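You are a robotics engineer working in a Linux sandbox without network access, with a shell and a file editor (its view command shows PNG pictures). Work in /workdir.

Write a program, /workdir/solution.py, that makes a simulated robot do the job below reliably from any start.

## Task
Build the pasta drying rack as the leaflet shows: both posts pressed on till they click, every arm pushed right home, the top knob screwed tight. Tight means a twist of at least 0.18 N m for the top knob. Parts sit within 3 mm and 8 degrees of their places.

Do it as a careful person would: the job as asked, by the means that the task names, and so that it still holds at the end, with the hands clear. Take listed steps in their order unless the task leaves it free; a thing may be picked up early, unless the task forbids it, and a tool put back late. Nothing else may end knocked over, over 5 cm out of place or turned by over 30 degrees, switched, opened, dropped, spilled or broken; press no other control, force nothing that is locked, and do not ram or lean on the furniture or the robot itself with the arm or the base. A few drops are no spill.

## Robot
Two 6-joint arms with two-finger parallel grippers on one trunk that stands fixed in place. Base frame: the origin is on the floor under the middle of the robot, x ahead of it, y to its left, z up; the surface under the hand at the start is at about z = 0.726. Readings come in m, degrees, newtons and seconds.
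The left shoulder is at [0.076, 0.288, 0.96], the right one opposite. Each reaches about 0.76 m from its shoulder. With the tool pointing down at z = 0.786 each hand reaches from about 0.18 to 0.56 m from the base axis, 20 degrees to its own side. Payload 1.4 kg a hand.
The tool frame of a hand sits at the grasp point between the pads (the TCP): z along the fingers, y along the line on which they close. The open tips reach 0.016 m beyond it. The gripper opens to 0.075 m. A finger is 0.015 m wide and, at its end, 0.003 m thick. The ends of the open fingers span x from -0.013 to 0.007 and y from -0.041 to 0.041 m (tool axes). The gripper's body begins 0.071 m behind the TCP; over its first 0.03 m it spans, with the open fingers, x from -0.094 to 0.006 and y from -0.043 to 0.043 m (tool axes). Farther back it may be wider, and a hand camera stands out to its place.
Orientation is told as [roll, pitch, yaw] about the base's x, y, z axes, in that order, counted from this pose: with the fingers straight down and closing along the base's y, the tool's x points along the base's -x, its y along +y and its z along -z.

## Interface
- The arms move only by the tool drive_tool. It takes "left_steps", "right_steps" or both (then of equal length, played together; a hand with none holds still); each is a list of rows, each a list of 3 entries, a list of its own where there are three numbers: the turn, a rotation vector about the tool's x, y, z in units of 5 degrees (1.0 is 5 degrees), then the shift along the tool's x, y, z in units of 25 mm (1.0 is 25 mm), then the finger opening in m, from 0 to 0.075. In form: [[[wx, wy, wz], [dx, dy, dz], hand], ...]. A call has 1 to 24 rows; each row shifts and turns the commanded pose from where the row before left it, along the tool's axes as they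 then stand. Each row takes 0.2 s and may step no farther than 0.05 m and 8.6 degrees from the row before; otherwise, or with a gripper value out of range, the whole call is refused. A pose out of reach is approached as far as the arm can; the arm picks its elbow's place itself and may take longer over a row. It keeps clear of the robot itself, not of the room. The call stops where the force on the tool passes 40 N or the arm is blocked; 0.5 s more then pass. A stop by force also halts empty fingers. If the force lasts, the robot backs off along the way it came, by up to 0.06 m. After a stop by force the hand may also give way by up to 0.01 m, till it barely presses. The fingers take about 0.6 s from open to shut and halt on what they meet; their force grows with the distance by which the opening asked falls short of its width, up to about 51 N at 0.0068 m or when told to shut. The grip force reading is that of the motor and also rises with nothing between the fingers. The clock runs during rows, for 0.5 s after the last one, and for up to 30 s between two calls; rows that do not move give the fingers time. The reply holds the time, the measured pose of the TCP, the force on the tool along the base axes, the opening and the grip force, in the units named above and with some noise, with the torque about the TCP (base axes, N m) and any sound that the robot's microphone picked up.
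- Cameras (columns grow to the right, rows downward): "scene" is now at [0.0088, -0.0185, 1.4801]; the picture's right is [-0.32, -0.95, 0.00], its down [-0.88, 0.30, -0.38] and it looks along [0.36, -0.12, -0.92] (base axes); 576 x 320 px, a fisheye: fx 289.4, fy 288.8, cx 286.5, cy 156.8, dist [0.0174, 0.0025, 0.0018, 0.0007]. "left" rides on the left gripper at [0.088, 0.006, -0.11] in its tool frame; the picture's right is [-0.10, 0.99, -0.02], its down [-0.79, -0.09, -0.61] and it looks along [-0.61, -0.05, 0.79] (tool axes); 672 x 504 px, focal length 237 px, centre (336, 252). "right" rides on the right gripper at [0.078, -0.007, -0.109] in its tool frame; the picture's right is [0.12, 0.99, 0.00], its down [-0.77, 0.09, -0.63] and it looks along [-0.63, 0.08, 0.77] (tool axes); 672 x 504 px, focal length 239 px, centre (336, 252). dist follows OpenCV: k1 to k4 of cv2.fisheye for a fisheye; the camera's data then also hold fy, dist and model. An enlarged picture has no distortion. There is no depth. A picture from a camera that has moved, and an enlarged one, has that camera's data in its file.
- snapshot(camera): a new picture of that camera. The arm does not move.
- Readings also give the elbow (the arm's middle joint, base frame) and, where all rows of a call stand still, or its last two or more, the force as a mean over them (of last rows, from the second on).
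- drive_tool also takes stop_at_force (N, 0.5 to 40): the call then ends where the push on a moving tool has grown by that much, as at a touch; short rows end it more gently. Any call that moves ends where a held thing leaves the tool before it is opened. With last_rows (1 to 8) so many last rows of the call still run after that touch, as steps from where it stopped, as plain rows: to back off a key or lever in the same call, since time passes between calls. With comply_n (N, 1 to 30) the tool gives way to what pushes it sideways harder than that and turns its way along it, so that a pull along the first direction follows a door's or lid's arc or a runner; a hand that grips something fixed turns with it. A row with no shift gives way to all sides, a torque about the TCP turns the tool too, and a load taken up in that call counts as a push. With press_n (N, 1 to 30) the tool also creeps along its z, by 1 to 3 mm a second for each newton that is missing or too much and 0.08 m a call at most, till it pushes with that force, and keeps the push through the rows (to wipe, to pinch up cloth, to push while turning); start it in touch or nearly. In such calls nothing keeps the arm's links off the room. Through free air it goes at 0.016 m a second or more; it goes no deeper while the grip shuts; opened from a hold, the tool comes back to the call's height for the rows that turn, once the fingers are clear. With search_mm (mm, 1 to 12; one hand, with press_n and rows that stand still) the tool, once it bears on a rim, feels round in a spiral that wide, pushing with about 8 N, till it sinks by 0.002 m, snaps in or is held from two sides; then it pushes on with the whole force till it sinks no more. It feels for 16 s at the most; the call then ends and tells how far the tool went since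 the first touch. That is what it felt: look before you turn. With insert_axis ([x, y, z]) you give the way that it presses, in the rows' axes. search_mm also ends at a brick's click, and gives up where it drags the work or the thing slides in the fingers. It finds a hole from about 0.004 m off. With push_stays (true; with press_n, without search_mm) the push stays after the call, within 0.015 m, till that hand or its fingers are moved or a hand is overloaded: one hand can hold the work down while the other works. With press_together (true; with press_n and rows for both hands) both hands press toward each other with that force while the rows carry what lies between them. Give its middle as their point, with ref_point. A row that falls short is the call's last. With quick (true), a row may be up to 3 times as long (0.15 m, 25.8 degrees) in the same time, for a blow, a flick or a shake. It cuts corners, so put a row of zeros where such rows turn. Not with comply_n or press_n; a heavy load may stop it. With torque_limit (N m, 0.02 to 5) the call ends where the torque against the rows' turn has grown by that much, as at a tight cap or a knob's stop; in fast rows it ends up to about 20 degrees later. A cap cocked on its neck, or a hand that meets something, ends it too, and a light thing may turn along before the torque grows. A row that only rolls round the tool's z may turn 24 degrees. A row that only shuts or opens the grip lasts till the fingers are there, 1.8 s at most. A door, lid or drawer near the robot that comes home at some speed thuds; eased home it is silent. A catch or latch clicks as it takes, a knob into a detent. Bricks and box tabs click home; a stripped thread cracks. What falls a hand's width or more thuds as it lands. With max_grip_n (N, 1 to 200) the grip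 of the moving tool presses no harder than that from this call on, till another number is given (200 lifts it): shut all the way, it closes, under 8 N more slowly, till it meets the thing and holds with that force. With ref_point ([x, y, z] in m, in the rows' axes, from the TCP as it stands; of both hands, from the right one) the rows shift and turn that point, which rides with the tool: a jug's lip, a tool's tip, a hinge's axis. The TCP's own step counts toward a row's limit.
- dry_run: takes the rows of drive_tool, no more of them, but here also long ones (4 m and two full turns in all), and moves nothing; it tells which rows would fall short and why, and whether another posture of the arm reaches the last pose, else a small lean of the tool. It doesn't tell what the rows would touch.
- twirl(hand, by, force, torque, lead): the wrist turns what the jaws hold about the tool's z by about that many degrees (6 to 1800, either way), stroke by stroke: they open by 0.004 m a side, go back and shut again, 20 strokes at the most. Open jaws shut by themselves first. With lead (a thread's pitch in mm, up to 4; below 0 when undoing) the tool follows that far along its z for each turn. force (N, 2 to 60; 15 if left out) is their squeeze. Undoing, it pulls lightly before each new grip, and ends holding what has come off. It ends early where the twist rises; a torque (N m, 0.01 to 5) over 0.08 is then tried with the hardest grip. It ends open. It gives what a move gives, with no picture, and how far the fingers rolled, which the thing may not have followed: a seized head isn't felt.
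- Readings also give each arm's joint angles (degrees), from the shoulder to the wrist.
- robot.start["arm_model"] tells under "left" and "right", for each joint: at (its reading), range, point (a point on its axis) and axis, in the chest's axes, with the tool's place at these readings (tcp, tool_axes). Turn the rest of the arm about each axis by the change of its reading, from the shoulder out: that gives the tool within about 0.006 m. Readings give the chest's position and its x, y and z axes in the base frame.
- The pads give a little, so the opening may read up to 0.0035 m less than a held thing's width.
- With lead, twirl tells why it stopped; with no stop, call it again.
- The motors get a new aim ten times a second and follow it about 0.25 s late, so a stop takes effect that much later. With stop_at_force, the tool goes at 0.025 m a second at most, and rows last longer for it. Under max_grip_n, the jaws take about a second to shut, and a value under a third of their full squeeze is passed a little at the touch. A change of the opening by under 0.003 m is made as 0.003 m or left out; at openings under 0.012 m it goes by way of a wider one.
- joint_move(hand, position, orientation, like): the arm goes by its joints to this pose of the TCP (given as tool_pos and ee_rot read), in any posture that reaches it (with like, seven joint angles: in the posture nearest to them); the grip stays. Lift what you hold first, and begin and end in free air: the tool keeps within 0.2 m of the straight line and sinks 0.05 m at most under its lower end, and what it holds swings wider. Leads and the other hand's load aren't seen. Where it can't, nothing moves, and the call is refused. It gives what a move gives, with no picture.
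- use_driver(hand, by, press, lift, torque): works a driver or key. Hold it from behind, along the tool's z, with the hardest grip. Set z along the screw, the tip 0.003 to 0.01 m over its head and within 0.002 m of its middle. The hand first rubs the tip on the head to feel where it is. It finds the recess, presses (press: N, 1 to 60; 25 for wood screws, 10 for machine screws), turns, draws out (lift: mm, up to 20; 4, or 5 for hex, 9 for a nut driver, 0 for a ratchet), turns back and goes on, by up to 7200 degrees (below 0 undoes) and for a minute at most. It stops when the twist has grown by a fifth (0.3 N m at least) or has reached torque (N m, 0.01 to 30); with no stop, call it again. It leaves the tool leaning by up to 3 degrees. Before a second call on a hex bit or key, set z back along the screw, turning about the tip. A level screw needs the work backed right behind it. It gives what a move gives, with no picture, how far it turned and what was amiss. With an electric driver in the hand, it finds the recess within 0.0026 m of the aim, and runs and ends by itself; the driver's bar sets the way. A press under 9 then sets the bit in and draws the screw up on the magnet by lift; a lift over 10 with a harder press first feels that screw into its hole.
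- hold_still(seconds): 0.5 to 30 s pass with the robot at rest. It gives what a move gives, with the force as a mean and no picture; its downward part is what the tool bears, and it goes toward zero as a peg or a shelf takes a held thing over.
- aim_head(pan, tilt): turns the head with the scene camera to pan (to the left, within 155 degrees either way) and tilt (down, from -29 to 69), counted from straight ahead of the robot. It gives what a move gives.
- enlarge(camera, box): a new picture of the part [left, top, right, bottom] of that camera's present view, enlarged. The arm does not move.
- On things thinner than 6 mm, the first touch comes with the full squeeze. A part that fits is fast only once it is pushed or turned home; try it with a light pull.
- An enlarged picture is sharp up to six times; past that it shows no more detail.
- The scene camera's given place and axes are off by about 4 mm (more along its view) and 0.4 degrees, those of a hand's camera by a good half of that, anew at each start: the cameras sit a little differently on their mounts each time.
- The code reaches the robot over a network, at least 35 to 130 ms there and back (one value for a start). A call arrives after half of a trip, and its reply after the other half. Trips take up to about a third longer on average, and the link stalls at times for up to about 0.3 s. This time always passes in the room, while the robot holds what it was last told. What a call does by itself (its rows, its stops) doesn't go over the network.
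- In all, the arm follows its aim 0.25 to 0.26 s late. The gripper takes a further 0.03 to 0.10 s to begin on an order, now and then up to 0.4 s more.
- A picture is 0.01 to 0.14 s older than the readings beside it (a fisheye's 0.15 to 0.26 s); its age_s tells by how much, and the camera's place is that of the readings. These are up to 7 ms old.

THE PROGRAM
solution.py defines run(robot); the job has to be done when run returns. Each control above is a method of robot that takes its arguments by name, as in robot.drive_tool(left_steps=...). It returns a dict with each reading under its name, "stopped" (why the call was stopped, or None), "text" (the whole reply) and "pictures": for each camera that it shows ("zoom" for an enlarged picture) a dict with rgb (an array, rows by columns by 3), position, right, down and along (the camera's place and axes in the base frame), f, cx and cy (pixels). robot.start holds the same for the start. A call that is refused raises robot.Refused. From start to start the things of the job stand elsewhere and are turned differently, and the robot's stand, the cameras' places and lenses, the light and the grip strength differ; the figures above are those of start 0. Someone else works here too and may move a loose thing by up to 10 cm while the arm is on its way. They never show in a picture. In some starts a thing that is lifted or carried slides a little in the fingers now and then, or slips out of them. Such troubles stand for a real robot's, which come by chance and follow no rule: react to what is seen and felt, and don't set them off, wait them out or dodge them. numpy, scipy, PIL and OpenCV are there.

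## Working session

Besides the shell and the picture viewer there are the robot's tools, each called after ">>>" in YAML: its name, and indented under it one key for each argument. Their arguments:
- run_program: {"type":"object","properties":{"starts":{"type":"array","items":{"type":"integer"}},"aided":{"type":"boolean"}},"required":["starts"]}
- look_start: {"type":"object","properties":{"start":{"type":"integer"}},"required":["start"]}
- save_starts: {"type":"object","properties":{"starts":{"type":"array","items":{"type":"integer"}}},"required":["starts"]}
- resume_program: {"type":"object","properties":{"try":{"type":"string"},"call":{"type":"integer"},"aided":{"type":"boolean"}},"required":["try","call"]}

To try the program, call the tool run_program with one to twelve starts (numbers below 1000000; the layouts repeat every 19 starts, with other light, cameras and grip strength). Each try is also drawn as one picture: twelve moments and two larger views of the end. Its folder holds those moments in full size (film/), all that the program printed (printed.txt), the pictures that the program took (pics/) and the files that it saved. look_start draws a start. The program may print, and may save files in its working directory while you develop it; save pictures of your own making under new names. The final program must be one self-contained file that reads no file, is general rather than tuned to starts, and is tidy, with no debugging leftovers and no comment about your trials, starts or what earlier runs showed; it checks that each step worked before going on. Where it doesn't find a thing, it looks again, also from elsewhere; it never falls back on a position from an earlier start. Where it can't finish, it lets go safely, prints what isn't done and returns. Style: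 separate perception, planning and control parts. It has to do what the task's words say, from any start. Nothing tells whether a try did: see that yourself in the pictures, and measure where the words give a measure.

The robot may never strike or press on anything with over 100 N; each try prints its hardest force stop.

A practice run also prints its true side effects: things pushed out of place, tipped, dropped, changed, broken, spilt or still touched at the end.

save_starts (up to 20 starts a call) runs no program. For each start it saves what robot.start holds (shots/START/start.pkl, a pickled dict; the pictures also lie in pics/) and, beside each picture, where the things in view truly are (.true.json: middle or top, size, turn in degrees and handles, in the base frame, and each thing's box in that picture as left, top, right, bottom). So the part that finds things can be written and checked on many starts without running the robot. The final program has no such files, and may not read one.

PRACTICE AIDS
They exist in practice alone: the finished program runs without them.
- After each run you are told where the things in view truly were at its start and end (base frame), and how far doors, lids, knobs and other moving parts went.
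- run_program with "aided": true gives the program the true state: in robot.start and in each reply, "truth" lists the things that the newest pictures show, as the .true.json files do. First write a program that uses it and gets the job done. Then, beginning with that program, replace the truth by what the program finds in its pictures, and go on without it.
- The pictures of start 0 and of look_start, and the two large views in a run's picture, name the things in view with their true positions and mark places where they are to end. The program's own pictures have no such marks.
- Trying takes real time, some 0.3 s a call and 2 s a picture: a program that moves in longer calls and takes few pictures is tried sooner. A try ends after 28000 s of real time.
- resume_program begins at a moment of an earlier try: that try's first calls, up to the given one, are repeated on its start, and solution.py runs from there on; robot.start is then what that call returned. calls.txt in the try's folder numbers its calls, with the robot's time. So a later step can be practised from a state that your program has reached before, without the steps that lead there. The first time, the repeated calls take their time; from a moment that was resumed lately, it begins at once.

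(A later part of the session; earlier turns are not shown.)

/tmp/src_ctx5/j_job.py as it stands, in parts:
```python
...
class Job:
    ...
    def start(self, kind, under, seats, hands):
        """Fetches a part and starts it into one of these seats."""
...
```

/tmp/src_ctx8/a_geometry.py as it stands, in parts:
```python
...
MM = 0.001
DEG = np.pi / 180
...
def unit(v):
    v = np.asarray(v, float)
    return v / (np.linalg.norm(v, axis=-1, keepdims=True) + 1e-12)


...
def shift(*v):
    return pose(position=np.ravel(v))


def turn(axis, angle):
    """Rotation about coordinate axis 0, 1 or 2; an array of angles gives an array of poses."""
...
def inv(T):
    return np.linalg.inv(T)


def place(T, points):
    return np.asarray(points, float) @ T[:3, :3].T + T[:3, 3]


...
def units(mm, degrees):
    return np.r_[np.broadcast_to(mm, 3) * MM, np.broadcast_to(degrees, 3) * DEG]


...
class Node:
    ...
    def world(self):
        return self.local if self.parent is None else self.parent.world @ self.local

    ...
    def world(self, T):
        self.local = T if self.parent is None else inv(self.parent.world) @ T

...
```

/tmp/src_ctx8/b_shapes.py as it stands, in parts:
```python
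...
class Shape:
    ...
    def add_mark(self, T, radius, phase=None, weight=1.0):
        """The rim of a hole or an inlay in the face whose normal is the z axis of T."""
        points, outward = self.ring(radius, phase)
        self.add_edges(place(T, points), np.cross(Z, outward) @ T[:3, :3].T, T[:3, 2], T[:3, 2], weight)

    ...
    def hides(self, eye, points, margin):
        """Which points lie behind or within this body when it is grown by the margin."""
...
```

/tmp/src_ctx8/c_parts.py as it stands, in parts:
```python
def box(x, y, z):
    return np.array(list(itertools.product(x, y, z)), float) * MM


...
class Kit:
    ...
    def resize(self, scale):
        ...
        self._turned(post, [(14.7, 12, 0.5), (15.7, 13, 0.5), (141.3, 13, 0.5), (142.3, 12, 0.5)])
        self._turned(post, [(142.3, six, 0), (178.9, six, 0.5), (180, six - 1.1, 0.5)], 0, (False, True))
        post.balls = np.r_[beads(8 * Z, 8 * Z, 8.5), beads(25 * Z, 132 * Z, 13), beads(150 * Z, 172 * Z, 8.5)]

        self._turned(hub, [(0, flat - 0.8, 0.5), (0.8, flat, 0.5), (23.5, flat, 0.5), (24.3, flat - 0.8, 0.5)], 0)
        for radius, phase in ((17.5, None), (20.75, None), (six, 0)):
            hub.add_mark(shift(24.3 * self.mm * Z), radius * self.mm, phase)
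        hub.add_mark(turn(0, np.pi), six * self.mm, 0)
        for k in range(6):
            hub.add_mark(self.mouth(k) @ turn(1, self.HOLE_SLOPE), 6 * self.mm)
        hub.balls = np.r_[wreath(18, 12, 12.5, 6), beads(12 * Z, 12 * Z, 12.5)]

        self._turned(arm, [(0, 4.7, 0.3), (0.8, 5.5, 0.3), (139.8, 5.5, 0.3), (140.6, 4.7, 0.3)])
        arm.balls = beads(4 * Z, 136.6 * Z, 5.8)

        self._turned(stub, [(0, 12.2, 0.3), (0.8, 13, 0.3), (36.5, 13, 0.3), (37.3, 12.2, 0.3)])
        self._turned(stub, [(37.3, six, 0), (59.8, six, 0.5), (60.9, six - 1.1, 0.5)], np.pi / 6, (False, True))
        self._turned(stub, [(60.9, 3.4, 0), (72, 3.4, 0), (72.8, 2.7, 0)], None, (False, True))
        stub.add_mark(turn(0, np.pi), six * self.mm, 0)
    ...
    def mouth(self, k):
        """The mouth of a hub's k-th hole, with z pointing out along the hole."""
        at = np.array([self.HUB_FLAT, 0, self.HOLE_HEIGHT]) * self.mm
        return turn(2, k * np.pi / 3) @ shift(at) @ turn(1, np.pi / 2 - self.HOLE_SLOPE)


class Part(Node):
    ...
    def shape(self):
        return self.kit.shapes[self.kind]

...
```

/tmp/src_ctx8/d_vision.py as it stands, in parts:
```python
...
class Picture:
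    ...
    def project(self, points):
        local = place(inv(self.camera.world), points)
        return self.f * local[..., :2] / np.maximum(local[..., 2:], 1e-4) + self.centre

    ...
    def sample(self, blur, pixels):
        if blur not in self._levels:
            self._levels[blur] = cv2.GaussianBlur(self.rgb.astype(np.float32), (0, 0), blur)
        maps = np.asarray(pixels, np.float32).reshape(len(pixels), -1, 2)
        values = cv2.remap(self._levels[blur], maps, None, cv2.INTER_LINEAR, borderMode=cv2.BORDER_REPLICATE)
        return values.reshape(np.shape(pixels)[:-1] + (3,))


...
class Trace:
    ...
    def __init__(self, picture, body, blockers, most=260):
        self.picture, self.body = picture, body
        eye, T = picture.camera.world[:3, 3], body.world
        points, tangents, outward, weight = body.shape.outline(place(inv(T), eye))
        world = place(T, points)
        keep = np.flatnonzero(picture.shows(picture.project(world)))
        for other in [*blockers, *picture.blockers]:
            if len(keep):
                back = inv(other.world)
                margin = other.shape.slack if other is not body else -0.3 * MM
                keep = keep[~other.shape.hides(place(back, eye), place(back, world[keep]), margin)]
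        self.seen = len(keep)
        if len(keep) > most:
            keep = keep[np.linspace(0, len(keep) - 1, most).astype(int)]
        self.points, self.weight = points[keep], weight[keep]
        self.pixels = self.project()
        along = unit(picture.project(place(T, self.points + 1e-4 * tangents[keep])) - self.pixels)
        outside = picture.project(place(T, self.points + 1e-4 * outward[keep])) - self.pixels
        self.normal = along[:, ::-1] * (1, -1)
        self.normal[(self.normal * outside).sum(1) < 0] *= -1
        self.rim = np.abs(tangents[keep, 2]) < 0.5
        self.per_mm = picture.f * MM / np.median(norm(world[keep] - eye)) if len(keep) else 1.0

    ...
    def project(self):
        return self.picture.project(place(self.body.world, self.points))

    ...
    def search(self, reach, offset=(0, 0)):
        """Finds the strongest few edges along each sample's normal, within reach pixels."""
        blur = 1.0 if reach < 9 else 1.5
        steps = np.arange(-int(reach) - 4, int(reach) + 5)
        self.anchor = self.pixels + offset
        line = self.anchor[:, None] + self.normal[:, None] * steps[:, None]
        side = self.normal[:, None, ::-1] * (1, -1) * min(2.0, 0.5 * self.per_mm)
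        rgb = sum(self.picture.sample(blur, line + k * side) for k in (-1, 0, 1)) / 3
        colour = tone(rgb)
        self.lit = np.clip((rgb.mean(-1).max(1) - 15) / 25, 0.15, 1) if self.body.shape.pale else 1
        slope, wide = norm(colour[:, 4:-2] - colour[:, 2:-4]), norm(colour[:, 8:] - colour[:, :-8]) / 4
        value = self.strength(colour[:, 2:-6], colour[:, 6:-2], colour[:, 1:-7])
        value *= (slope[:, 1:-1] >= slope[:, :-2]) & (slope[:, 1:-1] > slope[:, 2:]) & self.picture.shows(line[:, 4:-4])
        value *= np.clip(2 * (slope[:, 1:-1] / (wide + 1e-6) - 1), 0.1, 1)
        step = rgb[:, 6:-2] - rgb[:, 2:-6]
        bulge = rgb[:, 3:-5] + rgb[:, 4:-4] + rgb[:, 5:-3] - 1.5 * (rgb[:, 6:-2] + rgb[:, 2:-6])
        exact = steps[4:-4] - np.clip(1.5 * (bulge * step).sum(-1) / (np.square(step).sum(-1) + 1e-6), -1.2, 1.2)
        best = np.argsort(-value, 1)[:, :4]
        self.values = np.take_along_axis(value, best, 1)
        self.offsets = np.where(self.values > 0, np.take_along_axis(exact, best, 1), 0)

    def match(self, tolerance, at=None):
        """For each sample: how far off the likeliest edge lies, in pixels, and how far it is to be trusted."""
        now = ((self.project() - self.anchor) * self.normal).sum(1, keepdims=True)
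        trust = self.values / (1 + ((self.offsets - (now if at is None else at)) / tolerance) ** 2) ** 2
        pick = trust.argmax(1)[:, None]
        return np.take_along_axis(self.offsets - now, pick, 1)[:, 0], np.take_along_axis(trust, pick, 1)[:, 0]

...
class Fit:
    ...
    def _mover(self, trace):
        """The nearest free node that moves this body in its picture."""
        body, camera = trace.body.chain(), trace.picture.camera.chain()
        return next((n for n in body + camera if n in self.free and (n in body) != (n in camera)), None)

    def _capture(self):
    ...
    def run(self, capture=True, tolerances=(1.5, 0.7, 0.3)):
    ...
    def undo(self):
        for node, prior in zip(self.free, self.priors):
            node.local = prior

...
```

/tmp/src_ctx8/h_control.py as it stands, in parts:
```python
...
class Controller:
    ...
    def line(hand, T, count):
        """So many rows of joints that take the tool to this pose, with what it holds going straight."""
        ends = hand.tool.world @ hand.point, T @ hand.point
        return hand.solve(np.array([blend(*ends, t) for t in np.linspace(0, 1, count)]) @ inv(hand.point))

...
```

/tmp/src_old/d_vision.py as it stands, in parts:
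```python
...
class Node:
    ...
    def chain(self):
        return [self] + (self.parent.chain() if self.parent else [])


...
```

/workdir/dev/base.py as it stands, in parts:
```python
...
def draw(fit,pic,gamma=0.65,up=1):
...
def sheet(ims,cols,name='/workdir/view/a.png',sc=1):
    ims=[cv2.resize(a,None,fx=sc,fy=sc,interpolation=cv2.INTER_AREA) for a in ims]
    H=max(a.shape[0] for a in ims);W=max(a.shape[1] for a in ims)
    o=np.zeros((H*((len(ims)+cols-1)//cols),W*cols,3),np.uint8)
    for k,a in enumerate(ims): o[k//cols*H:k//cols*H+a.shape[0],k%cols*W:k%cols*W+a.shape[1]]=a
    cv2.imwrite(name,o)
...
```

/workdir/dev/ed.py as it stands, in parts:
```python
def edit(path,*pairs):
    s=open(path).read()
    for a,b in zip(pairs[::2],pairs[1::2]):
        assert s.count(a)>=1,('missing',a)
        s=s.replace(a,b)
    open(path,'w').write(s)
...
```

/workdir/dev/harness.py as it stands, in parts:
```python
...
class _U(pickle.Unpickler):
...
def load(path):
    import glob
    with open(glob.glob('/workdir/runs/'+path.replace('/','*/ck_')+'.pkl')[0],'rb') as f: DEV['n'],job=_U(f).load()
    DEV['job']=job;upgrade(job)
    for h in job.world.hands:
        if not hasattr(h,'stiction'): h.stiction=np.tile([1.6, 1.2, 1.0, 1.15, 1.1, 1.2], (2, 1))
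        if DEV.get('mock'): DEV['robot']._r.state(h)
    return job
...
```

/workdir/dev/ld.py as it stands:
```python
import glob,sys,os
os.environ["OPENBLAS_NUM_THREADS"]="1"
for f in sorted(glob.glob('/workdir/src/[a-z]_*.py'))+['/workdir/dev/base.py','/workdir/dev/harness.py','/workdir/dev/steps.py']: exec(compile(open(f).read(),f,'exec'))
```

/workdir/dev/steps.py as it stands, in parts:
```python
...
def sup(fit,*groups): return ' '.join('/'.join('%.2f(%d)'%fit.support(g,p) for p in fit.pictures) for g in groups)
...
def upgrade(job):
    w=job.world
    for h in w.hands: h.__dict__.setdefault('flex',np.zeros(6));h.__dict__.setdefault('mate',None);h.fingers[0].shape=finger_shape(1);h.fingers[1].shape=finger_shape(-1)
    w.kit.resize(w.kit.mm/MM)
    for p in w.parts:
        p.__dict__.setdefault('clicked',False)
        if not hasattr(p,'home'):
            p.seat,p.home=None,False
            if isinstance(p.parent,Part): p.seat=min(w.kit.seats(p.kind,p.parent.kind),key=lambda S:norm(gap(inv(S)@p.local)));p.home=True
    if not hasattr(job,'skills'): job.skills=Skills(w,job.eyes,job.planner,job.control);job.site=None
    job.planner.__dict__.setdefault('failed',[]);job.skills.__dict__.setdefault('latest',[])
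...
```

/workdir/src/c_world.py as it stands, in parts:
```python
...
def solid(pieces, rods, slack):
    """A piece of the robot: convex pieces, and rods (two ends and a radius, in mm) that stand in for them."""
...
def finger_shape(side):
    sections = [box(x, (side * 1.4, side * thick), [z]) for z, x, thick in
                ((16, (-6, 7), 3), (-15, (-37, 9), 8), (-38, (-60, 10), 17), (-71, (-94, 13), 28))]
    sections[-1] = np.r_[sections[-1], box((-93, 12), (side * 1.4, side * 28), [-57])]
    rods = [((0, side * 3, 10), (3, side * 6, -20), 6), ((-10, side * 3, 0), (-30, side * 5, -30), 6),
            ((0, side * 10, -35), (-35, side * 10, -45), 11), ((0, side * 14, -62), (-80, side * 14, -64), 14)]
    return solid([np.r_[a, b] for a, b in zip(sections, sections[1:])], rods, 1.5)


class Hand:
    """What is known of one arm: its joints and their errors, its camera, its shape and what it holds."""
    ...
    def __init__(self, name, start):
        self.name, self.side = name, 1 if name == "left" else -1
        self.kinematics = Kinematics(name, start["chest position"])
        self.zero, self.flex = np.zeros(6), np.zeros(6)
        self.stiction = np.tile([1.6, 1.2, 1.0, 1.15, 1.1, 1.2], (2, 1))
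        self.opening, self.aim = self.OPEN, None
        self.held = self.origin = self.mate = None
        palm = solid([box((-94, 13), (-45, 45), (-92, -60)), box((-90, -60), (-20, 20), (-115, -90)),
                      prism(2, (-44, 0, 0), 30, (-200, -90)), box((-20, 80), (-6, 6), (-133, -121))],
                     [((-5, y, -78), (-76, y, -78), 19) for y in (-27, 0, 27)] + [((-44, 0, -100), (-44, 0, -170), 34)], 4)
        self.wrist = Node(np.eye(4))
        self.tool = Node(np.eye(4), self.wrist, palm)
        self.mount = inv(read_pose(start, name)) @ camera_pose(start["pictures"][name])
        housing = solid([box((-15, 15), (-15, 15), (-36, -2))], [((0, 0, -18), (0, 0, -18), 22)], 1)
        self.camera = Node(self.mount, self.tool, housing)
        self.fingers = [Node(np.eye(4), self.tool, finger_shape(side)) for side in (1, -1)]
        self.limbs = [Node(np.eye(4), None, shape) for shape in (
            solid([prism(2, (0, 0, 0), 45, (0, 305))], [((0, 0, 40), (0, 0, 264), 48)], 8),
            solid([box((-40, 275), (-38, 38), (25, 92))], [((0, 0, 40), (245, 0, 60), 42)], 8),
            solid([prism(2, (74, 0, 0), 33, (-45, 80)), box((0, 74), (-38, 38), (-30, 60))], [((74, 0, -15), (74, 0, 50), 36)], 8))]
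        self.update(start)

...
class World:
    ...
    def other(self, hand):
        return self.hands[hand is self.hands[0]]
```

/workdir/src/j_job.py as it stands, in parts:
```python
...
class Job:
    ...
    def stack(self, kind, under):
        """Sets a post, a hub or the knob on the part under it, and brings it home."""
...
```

View /workdir/view/a.png

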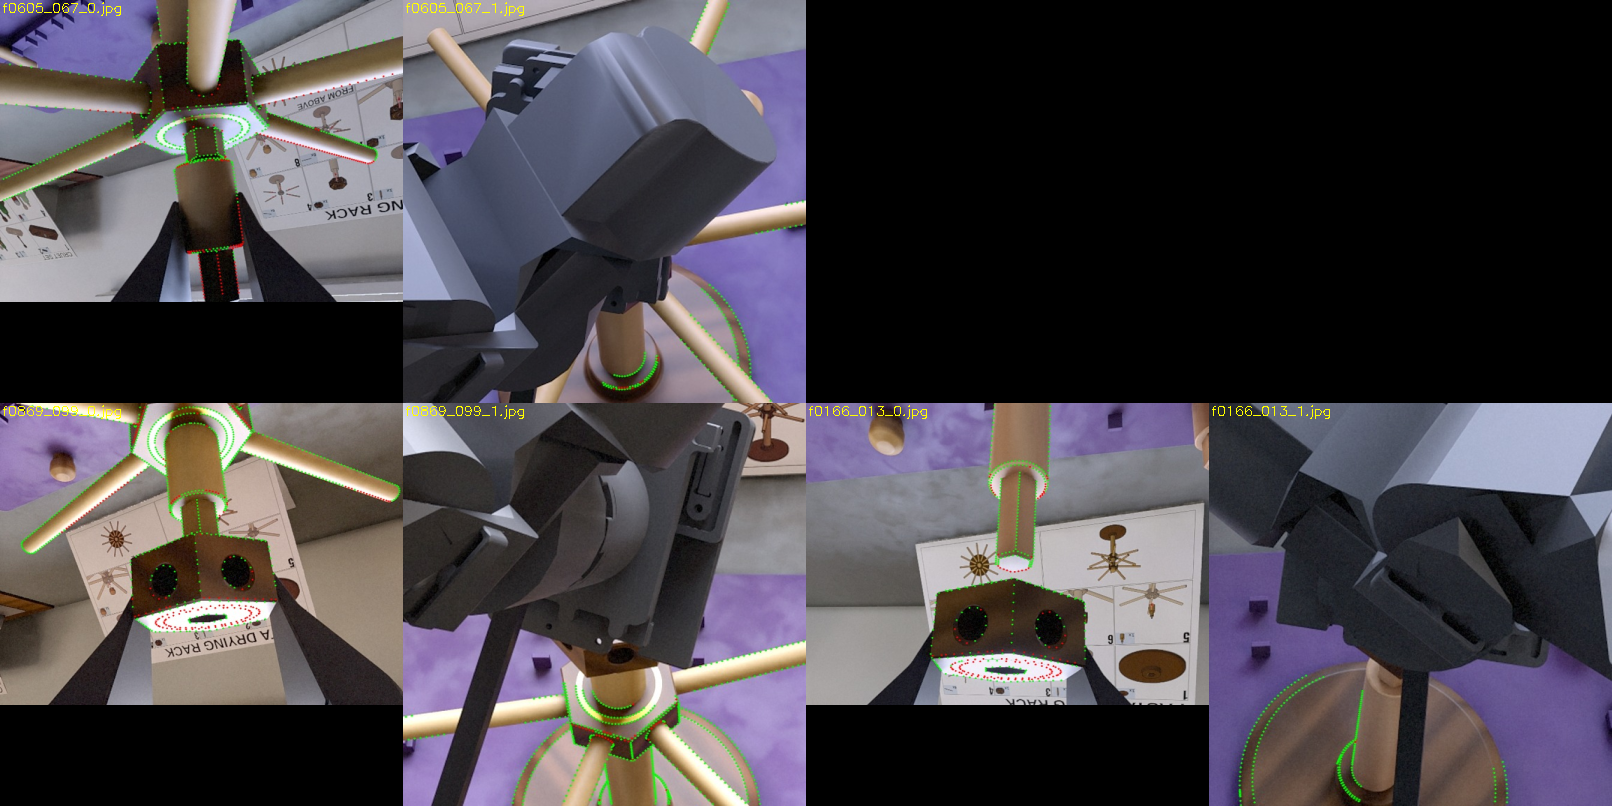

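```bash
cd /workdir && python - <<'E'
exec(open('/workdir/dev/ed.py').read())
edit('/workdir/src/d_vision.py','''        self.lit = np.clip((rgb.mean(-1).max(1) - 15) / 25, 0.15, 1) if self.body.shape.pale else 1
''','''        inside = rgb[:, (-5 < steps) & (steps < -1)].mean((1, 2))
        self.lit = np.clip(np.minimum((245 - inside) / 20, (inside - 15) / 25 if self.body.shape.pale else 1), 0.15, 1)
''')
edit('/workdir/src/c_world.py','''    sections = [box(x, (side * 1.4, side * thick), [z]) for z, x, thick in
                ((16, (-6, 7), 3), (-15, (-37, 9), 8), (-38, (-60, 10), 17), (-71, (-94, 13), 28))]
    sections[-1] = np.r_[sections[-1], box((-93, 12), (side * 1.4, side * 28), [-57])]
''','''    sections = [box(x, np.multiply(side, y), [z]) for z, x, y in
                ((16, (-6, 7), (1.4, 3)), (-15, (-37, 9), (1.8, 8)), (-38, (-60, 10), (3.3, 17)), (-71, (-94, 13), (5.5, 28)))]
    sections[-1] = np.r_[sections[-1], box((-93, 12), (side * 4.6, side * 28), [-57])]
''','''        palm = solid([box((-94, 13), (-45, 45), (-92, -60)), box((-90, -60), (-20, 20), (-115, -90)),
''','''        cheeks = [box((-94, 13), y, (-92, -60)) for y in ((-45, -18), (18, 45))]
        palm = solid([*cheeks, box((-94, 8), (-18, 18), (-92, -71)), box((-90, -60), (-20, 20), (-115, -90)),
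''')
edit('/workdir/src/c_parts.py','turn(1, self.HOLE_SLOPE), 6 * self.mm)','turn(1, self.HOLE_SLOPE), 6 * self.mm, None, 2.0)')
edit('/workdir/dev/steps.py',"h.fingers[0].shape=finger_shape(1);","h.tool.shape=Hand(h.name,job.link.start).tool.shape;h.fingers[0].shape=finger_shape(1);")
E
cat > dev/r2.py <<'E'
exec(open('dev/ld.py').read())
S=pickle.load(open('shots/0/start.pkl','rb'));ims=[]
for a in sys.argv[1:]:
    r,ns=a.split(':')
    for n in ns.split(','):
        fit,w=_U(open(sorted(glob.glob('runs/*%s/k%04d*'%(r,int(n))))[0],'rb')).load()
        for h in w.hands: h.tool.shape=Hand(h.name,S).tool.shape;h.fingers[0].shape=finger_shape(1);h.fingers[1].shape=finger_shape(-1)
        w.kit.resize(w.kit.mm/MM)
        h=[h for h in w.hands if h.camera is fit.pictures[0].camera][0];m=h.mate
        a=(m.offset/units(1,1)).round(1);fit.undo();b=(m.offset/units(1,1)).round(1);fit.run()
        print(r,n,'prior',b[:3],'old',a[:3],'new',(m.offset/units(1,1)).round(1),sup(fit,w.rack,[m.part]))
        ims.append(draw(fit,fit.pictures[0]))
sheet(ims,4,sc=0.6*672/ims[0].shape[1])
E
python dev/r2.py 8_start105:261,285,304,352,371,607,611,693 8_start111:413,869 8_start110:605 8_start120:166
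```

```text
8_start105 261 prior [ 1.9 -0.2 41. ] old [ 1.6  0.2 40.8] new [ 1.4 -0.2 40.8  2.4 -1.5 -0.6] 0.82(136)/0.90(551) 0.91(43)/0.93(19)
8_start105 285 prior [-0.  -0.3 16.8] old [-1.4 -0.2 17.5] new [-1.2  0.2 17.5  1.9  0.5 -0.7] 0.72(100)/0.89(552) 0.98(41)/0.82(18)
8_start105 304 prior [-0.1 -0.1 17.5] old [-0.5 -0.1 17.8] new [ 0.3  0.6 17.6 -0.6  0.3  0.4] 0.86(108)/0.90(554) 0.98(42)/0.95(18)
8_start105 352 prior [-0.8 -0.1 17.6] old [-0.1 -1.  15.3] new [ 1.6  0.2 14.9  0.2  0.4  0.4] 0.79(115)/0.89(559) 0.94(42)/0.92(14)
8_start105 371 prior [ 2.1 -0.5 13. ] old [ 1.4 -0.5 14.7] new [ 1.9  0.  14.1 -0.6  0.1  0.1] 0.85(101)/0.91(556) 0.96(39)/0.99(11)
8_start105 607 prior [-0.6 -0.1 17.8] old [-1.8 -0.1 17.9] new [ 2.3  2.  17.9  0.7  0.5  0.4] 0.55(92)/0.90(640) 0.97(30)/0.52(11)
8_start105 611 prior [-0.2  0.2 17.6] old [ 4.3  1.3 18.1] new [ 2.2  2.4 18.   1.   0.6  0.8] 0.55(82)/0.90(641) 0.97(30)/0.50(11)
8_start105 693 prior [ 2.5  0.4 16.1] old [ 5.1  1.4 16.2] new [ 5.8  1.5 16.1  0.9 -0.9 -0.2] 0.65(132)/0.89(637) 0.97(30)/0.75(7)
8_start111 413 prior [ 0.1  0.2 18.8] old [ 0.7 -0.2 18.3] new [ 0.7 -0.2 18.3 -0.1 -0.5  0.1] 0.89(405)/0.91(562) 0.98(50)/0.88(41)
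8_start111 869 prior [-0.2 -0.7 27.7] old [-1.3 -0.8 27.5] new [-1.2 -0.9 27.5  0.9  1.6 -0. ] 0.91(434)/0.92(571) 0.71(163)/0.00(0)
8_start110 605 prior [-0.5  0.1 14.7] old [-1.4  1.3 14.8] new [-1.4  1.4 14.8  1.5 -0.2  0.2] 0.86(496)/0.96(163) 0.75(51)/0.00(0)
8_start120 166 prior [-0.4  1.3 63.8] old [ 0.3 -1.3 61.9] new [ 0.4 -1.3 61.9 -0.4 -0.2  0. ] 0.89(184)/0.95(191) 0.67(193)/0.00(0)
```

View /workdir/view/a.png

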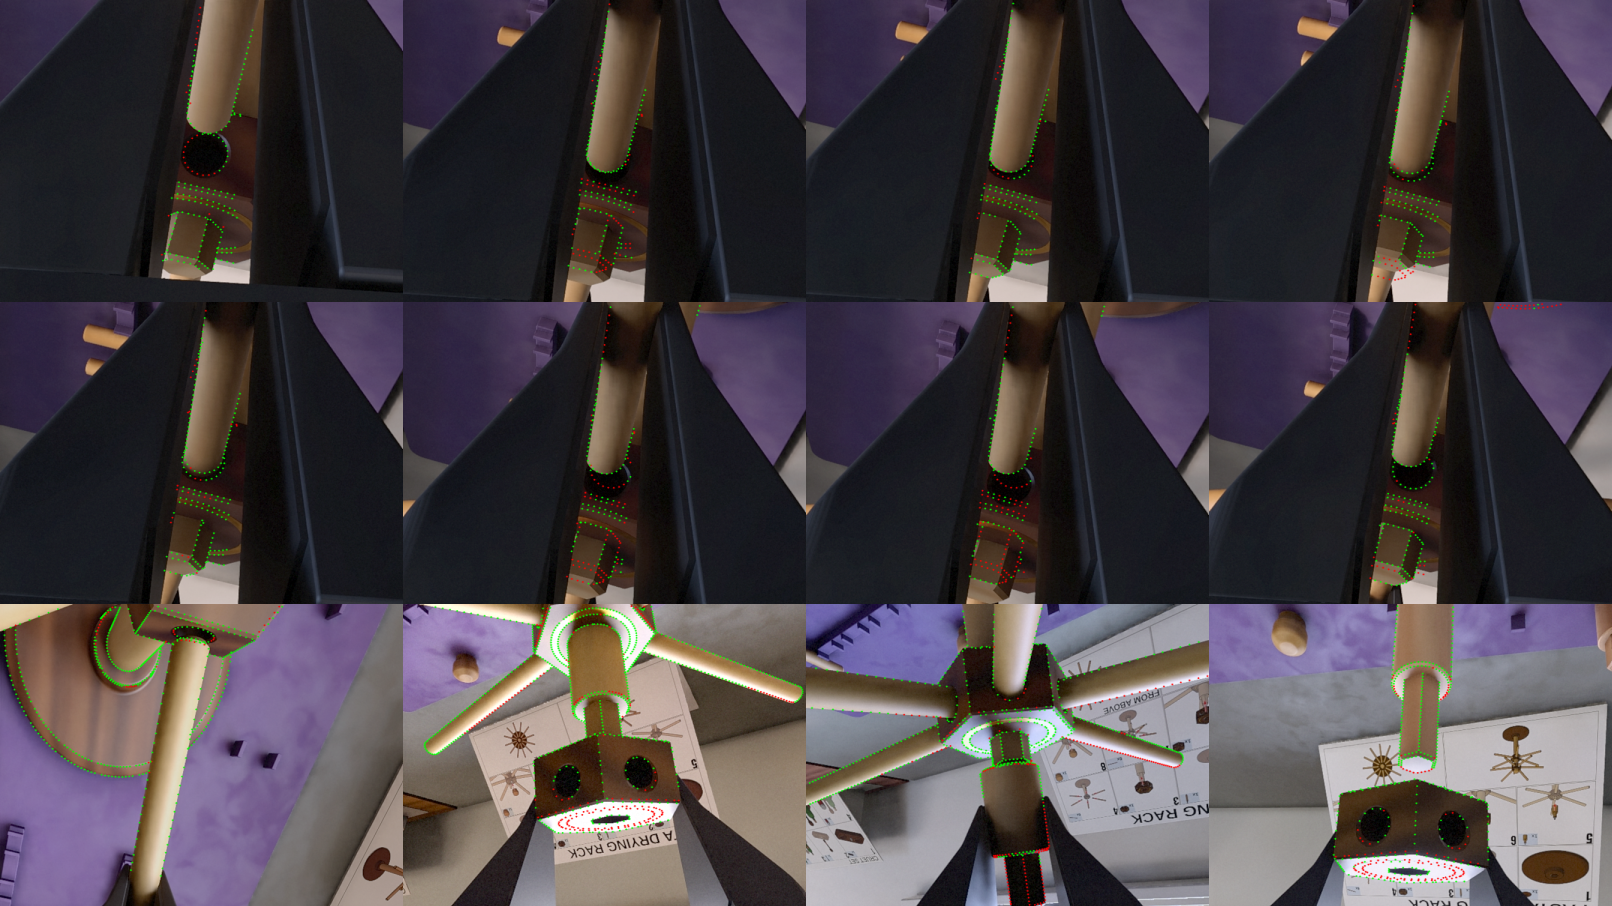

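```bash
cd /workdir && cat > dev/w3.py <<'E'
import glob,re,sys,numpy as np,collections
R=collections.defaultdict(list);A=collections.defaultdict(list)
for d in sorted(glob.glob('/workdir/runs/%s*'%sys.argv[1])):
    g={};side='l';last=None;kind=None;first=False
    for l in open(d+'/dev.txt'):
        m=re.match(r'#(\d+) hold (.*) (left|right) (\S+) (\S+) tilt (\d+)',l)
        if m: g[m[3][0]]=int(m[6]);kind=m[2]
        if ' tap ' in l: side=l.split()[2]
        if ' creep ' in l: first=True
        if ' look ' in l and kind=='arm':
            v=[float(x) for x in re.findall(r'\[([^\]]*)\]',l)[0].split()];t=g.get(side,0);t='110-135' if t<150 else t
            if v[2]<11.5: R[t].append(v[:2])
            if first and last: A[t].append(last[:2]+[v[2]<12.3])
            last=v;first=False
for t in sorted(R,key=str):
    a=np.array(A[t]);print(t,len(R[t]),np.mean(R[t],0).round(2),np.std(R[t],0).round(2),'first-go %.2f of %d'%(a[:,2].mean(),len(a)),'x of ok %.2f, failed'%a[a[:,2]>0,0].mean(),a[a[:,2]==0,0])
E
python dev/w3.py 048; cat > dev/r1.py <<'E'
exec(open('dev/ld.py').read())
ims=[]
for r,n in (('048_start111',869),('048_start120',166),('048_start105',261),('048_start108',0),('048_start112',0),('048_start113',0),('048_start120',0),('048_start107',0)):
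  for f in sorted(glob.glob('runs/%s/k%s*'%(r,'%04d'%n if n else '0[1-3]'))):
    fit,w=_U(open(f,'rb')).load();p=fit.pictures[0]
    h=[h for h in w.hands if h.camera is p.camera]
    if n or (h and h[0].mate and h[0].mate.part.kind=='arm' and h[0].mate.height>0.03): break
  hub=[x for x in fit.bodies if x.kind=='hub'][-1];hub=h[0].held if h[0].held.kind=='hub' else hub;eye=p.camera.world[:3,3]
  k=max(range(6),key=lambda k:(hub.world@w.kit.mouth(k))[:3,2]@unit(eye-hub.middle))
  u,v=np.meshgrid(np.arange(-14,14,.07),np.arange(26,-2,-.07))
  pts=place(hub.world@turn(2,k*np.pi/3),np.stack([np.full_like(u,26.25),u,v],-1)*w.kit.mm)
  im=p.sample(0.6,p.project(pts));im=np.uint8(np.clip(im/np.median(im)*90,0,255))[...,::-1].copy()
  for z in (0,24.3,14.2): cv2.line(im,(0,int((26-z)/.07)),(60,int((26-z)/.07)),(0,255,0))
  for a in np.arange(0,6.28,.26): cv2.circle(im,(int(200+6*np.cos(a)/.07),int((26-14.2+6*np.sin(a))/.07)),1,(0,255,0))
  cv2.putText(im,'%.0f'%(np.arcsin(unit(eye-hub.middle)[2])/DEG),(5,390),0,.5,(0,255,255));ims.append(im)
cv2.imwrite('view/a.png',np.vstack([np.hstack(ims[:4]),np.hstack(ims[4:])]))
E
python dev/r1.py
```

```text
110-135 22 [0.84 0.06] [0.38 0.3 ] first-go 0.74 of 42 x of ok 0.22, failed [ 0.6  0.7  0.2  0.1  0.  -0.4  0.1 -0.1  0.   0.9  0.4]
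220 3 [ 0.77 -0.1 ] [0.09 0.22] first-go 0.83 of 6 x of ok -0.30, failed [0.5]
230 23 [ 0.85 -0.25] [0.62 0.41] first-go 0.58 of 33 x of ok 0.01, failed [-0.6  0.5  0.1 -0.5 -0.1  0.8  0.   0.3 -0.6  0.3 -0.1  0.5  0.2  1. ]
240 33 [0.68 0.06] [0.53 0.53] first-go 0.76 of 50 x of ok -0.18, failed [ 0.2 -0.5  0.8  0.7 -0.4 -0.1 -0.  -0.3  0.4 -0.1  0.6  0.2]
250 9 [ 1.18 -0.46] [0.83 0.5 ] first-go 0.45 of 22 x of ok 0.20, failed [-1.4 -0.5 -0.   0.2  1.4 -0.7  4.3  2.7 -2.1 -1.1 -0.3 -1.9]
260 6 [ 1.03 -0.27] [0.77 0.29] first-go 0.88 of 8 x of ok 0.19, failed [0.1]
270 3 [ 0.87 -0.5 ] [1.16 0.57] first-go 0.75 of 4 x of ok 0.13, failed [-1.]
```

View /workdir/view/a.png

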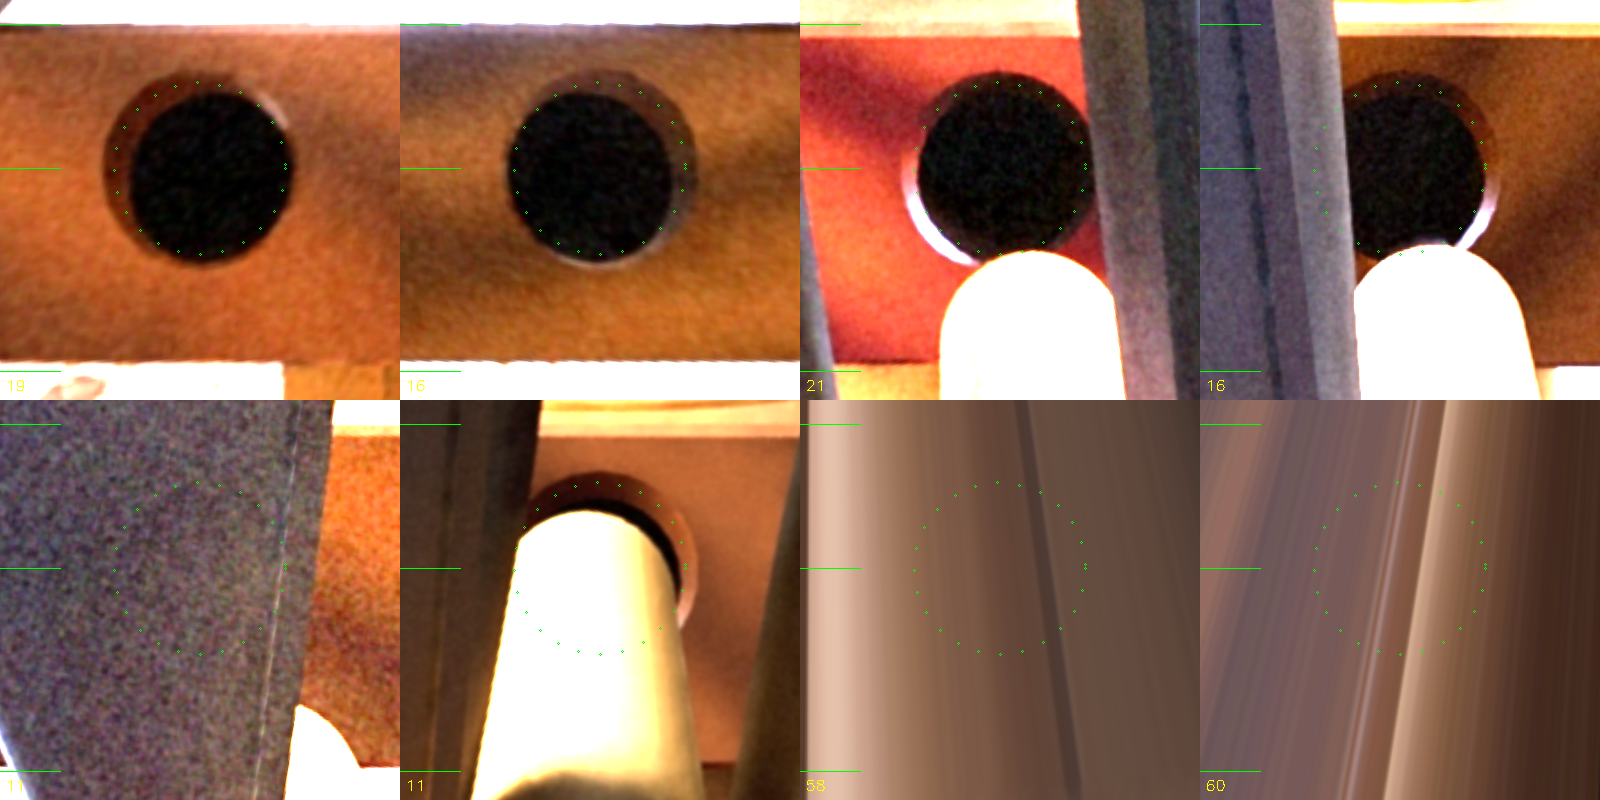

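```bash
cd /workdir && python - <<'E'
exec(open('/workdir/dev/ed.py').read())
edit('/workdir/src/c_parts.py','''        for k in range(6):
            hub.add_mark(self.mouth(k) @ turn(1, self.HOLE_SLOPE), 6 * self.mm, None, 2.0)
''','''        for k, (radius, sunk, weight) in itertools.product(range(6), ((6.75, 0, 0.7), (5.7, 1.1, 1.5))):
            hub.add_mark(self.mouth(k) @ turn(1, self.HOLE_SLOPE) @ shift(-sunk * self.mm * Z), radius * self.mm, None, weight)
''')
edit('/workdir/src/d_vision.py','''                back = inv(other.world)
                margin = other.shape.slack if other is not body else -0.3 * MM
                keep = keep[~other.shape.hides(place(back, eye), place(back, world[keep]), margin)]
''','''                back, ends = inv(other.world), world[keep] + (other is body) * 2 * MM * unit(eye - world[keep])
                keep = keep[~other.shape.hides(place(back, eye), place(back, ends), other.shape.slack)]
''')
E
python dev/r2.py 8_start105:261,285,304,352,371,607,611,693 8_start111:413,869 8_start110:605 8_start120:166
python - <<'E'
exec(open('/workdir/dev/ed.py').read())
edit('/workdir/src/d_vision.py','''        """The nearest free node that moves this body in its picture."""
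        body, camera = trace.body.chain(), trace.picture.camera.chain()
        return next((n for n in body + camera if n in self.free and (n in body) != (n in camera)), None)
''','''        """The nearest free node that can move this body in its picture by much."""
        body, camera = trace.body.chain(), trace.picture.camera.chain()
        loose = [n for n, variances in zip(self.free, np.diag(self.covariance).reshape(-1, 6)) if variances[:3].sum() > (0.4 * MM) ** 2]
        return next((n for n in body + camera if n in loose and (n in body) != (n in camera)), None)
''')
E
python dev/r2.py 8_start105:261,285,304,352,371,607,611,693 8_start111:413,869 8_start110:605 8_start120:166
```

```text
8_start105 261 prior [ 1.9 -0.2 41. ] old [ 1.6  0.2 40.8] new [ 1.6 -0.  40.8  2.2 -1.4 -0.6] 0.83(141)/0.88(526) 0.91(43)/0.93(19)
8_start105 285 prior [-0.  -0.3 16.8] old [-1.4 -0.2 17.5] new [ 2.1  1.  17.5  0.4 -0.3  0.3] 0.83(110)/0.89(528) 0.99(41)/0.81(16)
8_start105 304 prior [-0.1 -0.1 17.5] old [-0.5 -0.1 17.8] new [ 0.2  0.2 17.7  0.   0.1  0.1] 0.84(109)/0.90(527) 0.98(42)/0.95(18)
8_start105 352 prior [-0.8 -0.1 17.6] old [-0.1 -1.  15.3] new [ 1.4  0.  15.2  0.5  0.4  0.2] 0.77(116)/0.87(535) 0.96(42)/0.94(14)
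8_start105 371 prior [ 2.1 -0.5 13. ] old [ 1.4 -0.5 14.7] new [ 1.5 -0.2 14.8 -0.2 -0.  -0.1] 0.84(100)/0.89(531) 0.97(39)/0.99(11)
8_start105 607 prior [-0.6 -0.1 17.8] old [-1.8 -0.1 17.9] new [ 6.1  1.5 17.8  0.1 -1.2  0.5] 0.87(143)/0.90(622) 0.97(30)/1.00(9)
8_start105 611 prior [-0.2  0.2 17.6] old [ 4.3  1.3 18.1] new [ 7.4  2.  17.9  0.3 -1.5  0.6] 0.85(150)/0.90(621) 0.97(30)/1.00(9)
8_start105 693 prior [ 2.5  0.4 16.1] old [ 5.1  1.4 16.2] new [ 5.9  1.5 16.2  0.9 -0.8 -0.3] 0.65(139)/0.90(617) 0.97(30)/0.90(6)
8_start111 413 prior [ 0.1  0.2 18.8] old [ 0.7 -0.2 18.3] new [ 0.7 -0.2 18.2 -0.  -0.5  0.1] 0.93(373)/0.94(542) 0.98(50)/0.90(42)
8_start111 869 prior [-0.2 -0.7 27.7] old [-1.3 -0.8 27.5] new [-1.3 -0.9 27.5  1.   1.6 -0. ] 0.92(412)/0.95(528) 0.70(151)/0.00(0)
8_start110 605 prior [-0.5  0.1 14.7] old [-1.4  1.3 14.8] new [-1.4  1.3 14.8  1.5 -0.2  0.2] 0.86(468)/0.96(164) 0.75(51)/0.00(0)
8_start120 166 prior [-0.4  1.3 63.8] old [ 0.3 -1.3 61.9] new [ 0.3 -1.4 61.9 -0.5 -0.1 -0. ] 0.89(184)/0.95(191) 0.70(182)/0.00(0)
8_start105 261 prior [ 1.9 -0.2 41. ] old [ 1.6  0.2 40.8] new [ 1.6  0.1 40.8  2.2 -1.4 -0.6] 0.83(141)/0.88(524) 0.91(43)/0.93(19)
8_start105 285 prior [-0.  -0.3 16.8] old [-1.4 -0.2 17.5] new [ 2.1  1.  17.5  0.4 -0.3  0.3] 0.83(110)/0.88(527) 0.99(41)/0.81(16)
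8_start105 304 prior [-0.1 -0.1 17.5] old [-0.5 -0.1 17.8] new [ 0.2  0.2 17.7  0.   0.1  0.1] 0.84(109)/0.90(527) 0.98(42)/0.95(18)
8_start105 352 prior [-0.8 -0.1 17.6] old [-0.1 -1.  15.3] new [ 1.3 -0.  15.3  0.6  0.4  0.2] 0.77(116)/0.88(535) 0.97(42)/0.95(14)
8_start105 371 prior [ 2.1 -0.5 13. ] old [ 1.4 -0.5 14.7] new [ 1.5 -0.2 14.9 -0.2 -0.  -0.1] 0.84(101)/0.89(531) 0.97(39)/1.00(11)
8_start105 607 prior [-0.6 -0.1 17.8] old [-1.8 -0.1 17.9] new [ 6.1  1.5 17.8  0.  -1.2  0.5] 0.87(143)/0.90(622) 0.97(30)/1.00(9)
8_start105 611 prior [-0.2  0.2 17.6] old [ 4.3  1.3 18.1] new [ 7.4  2.  17.9  0.3 -1.5  0.6] 0.85(150)/0.90(621) 0.97(30)/1.00(9)
8_start105 693 prior [ 2.5  0.4 16.1] old [ 5.1  1.4 16.2] new [ 5.9  1.5 16.2  1.  -0.8 -0.3] 0.64(139)/0.90(617) 0.97(30)/0.91(6)
8_start111 413 prior [ 0.1  0.2 18.8] old [ 0.7 -0.2 18.3] new [ 0.7 -0.2 18.2 -0.  -0.5  0.1] 0.93(373)/0.94(542) 0.98(50)/0.90(42)
8_start111 869 prior [-0.2 -0.7 27.7] old [-1.3 -0.8 27.5] new [-1.3 -0.9 27.5  1.   1.6 -0. ] 0.92(413)/0.95(528) 0.70(151)/0.00(0)
8_start110 605 prior [-0.5  0.1 14.7] old [-1.4  1.3 14.8] new [-1.4  1.3 14.8  1.5 -0.2  0.2] 0.86(468)/0.96(164) 0.75(51)/0.00(0)
8_start120 166 prior [-0.4  1.3 63.8] old [ 0.3 -1.3 61.9] new [ 0.2 -1.4 61.9 -0.5 -0.1  0. ] 0.89(184)/0.95(190) 0.70(182)/0.00(0)
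```

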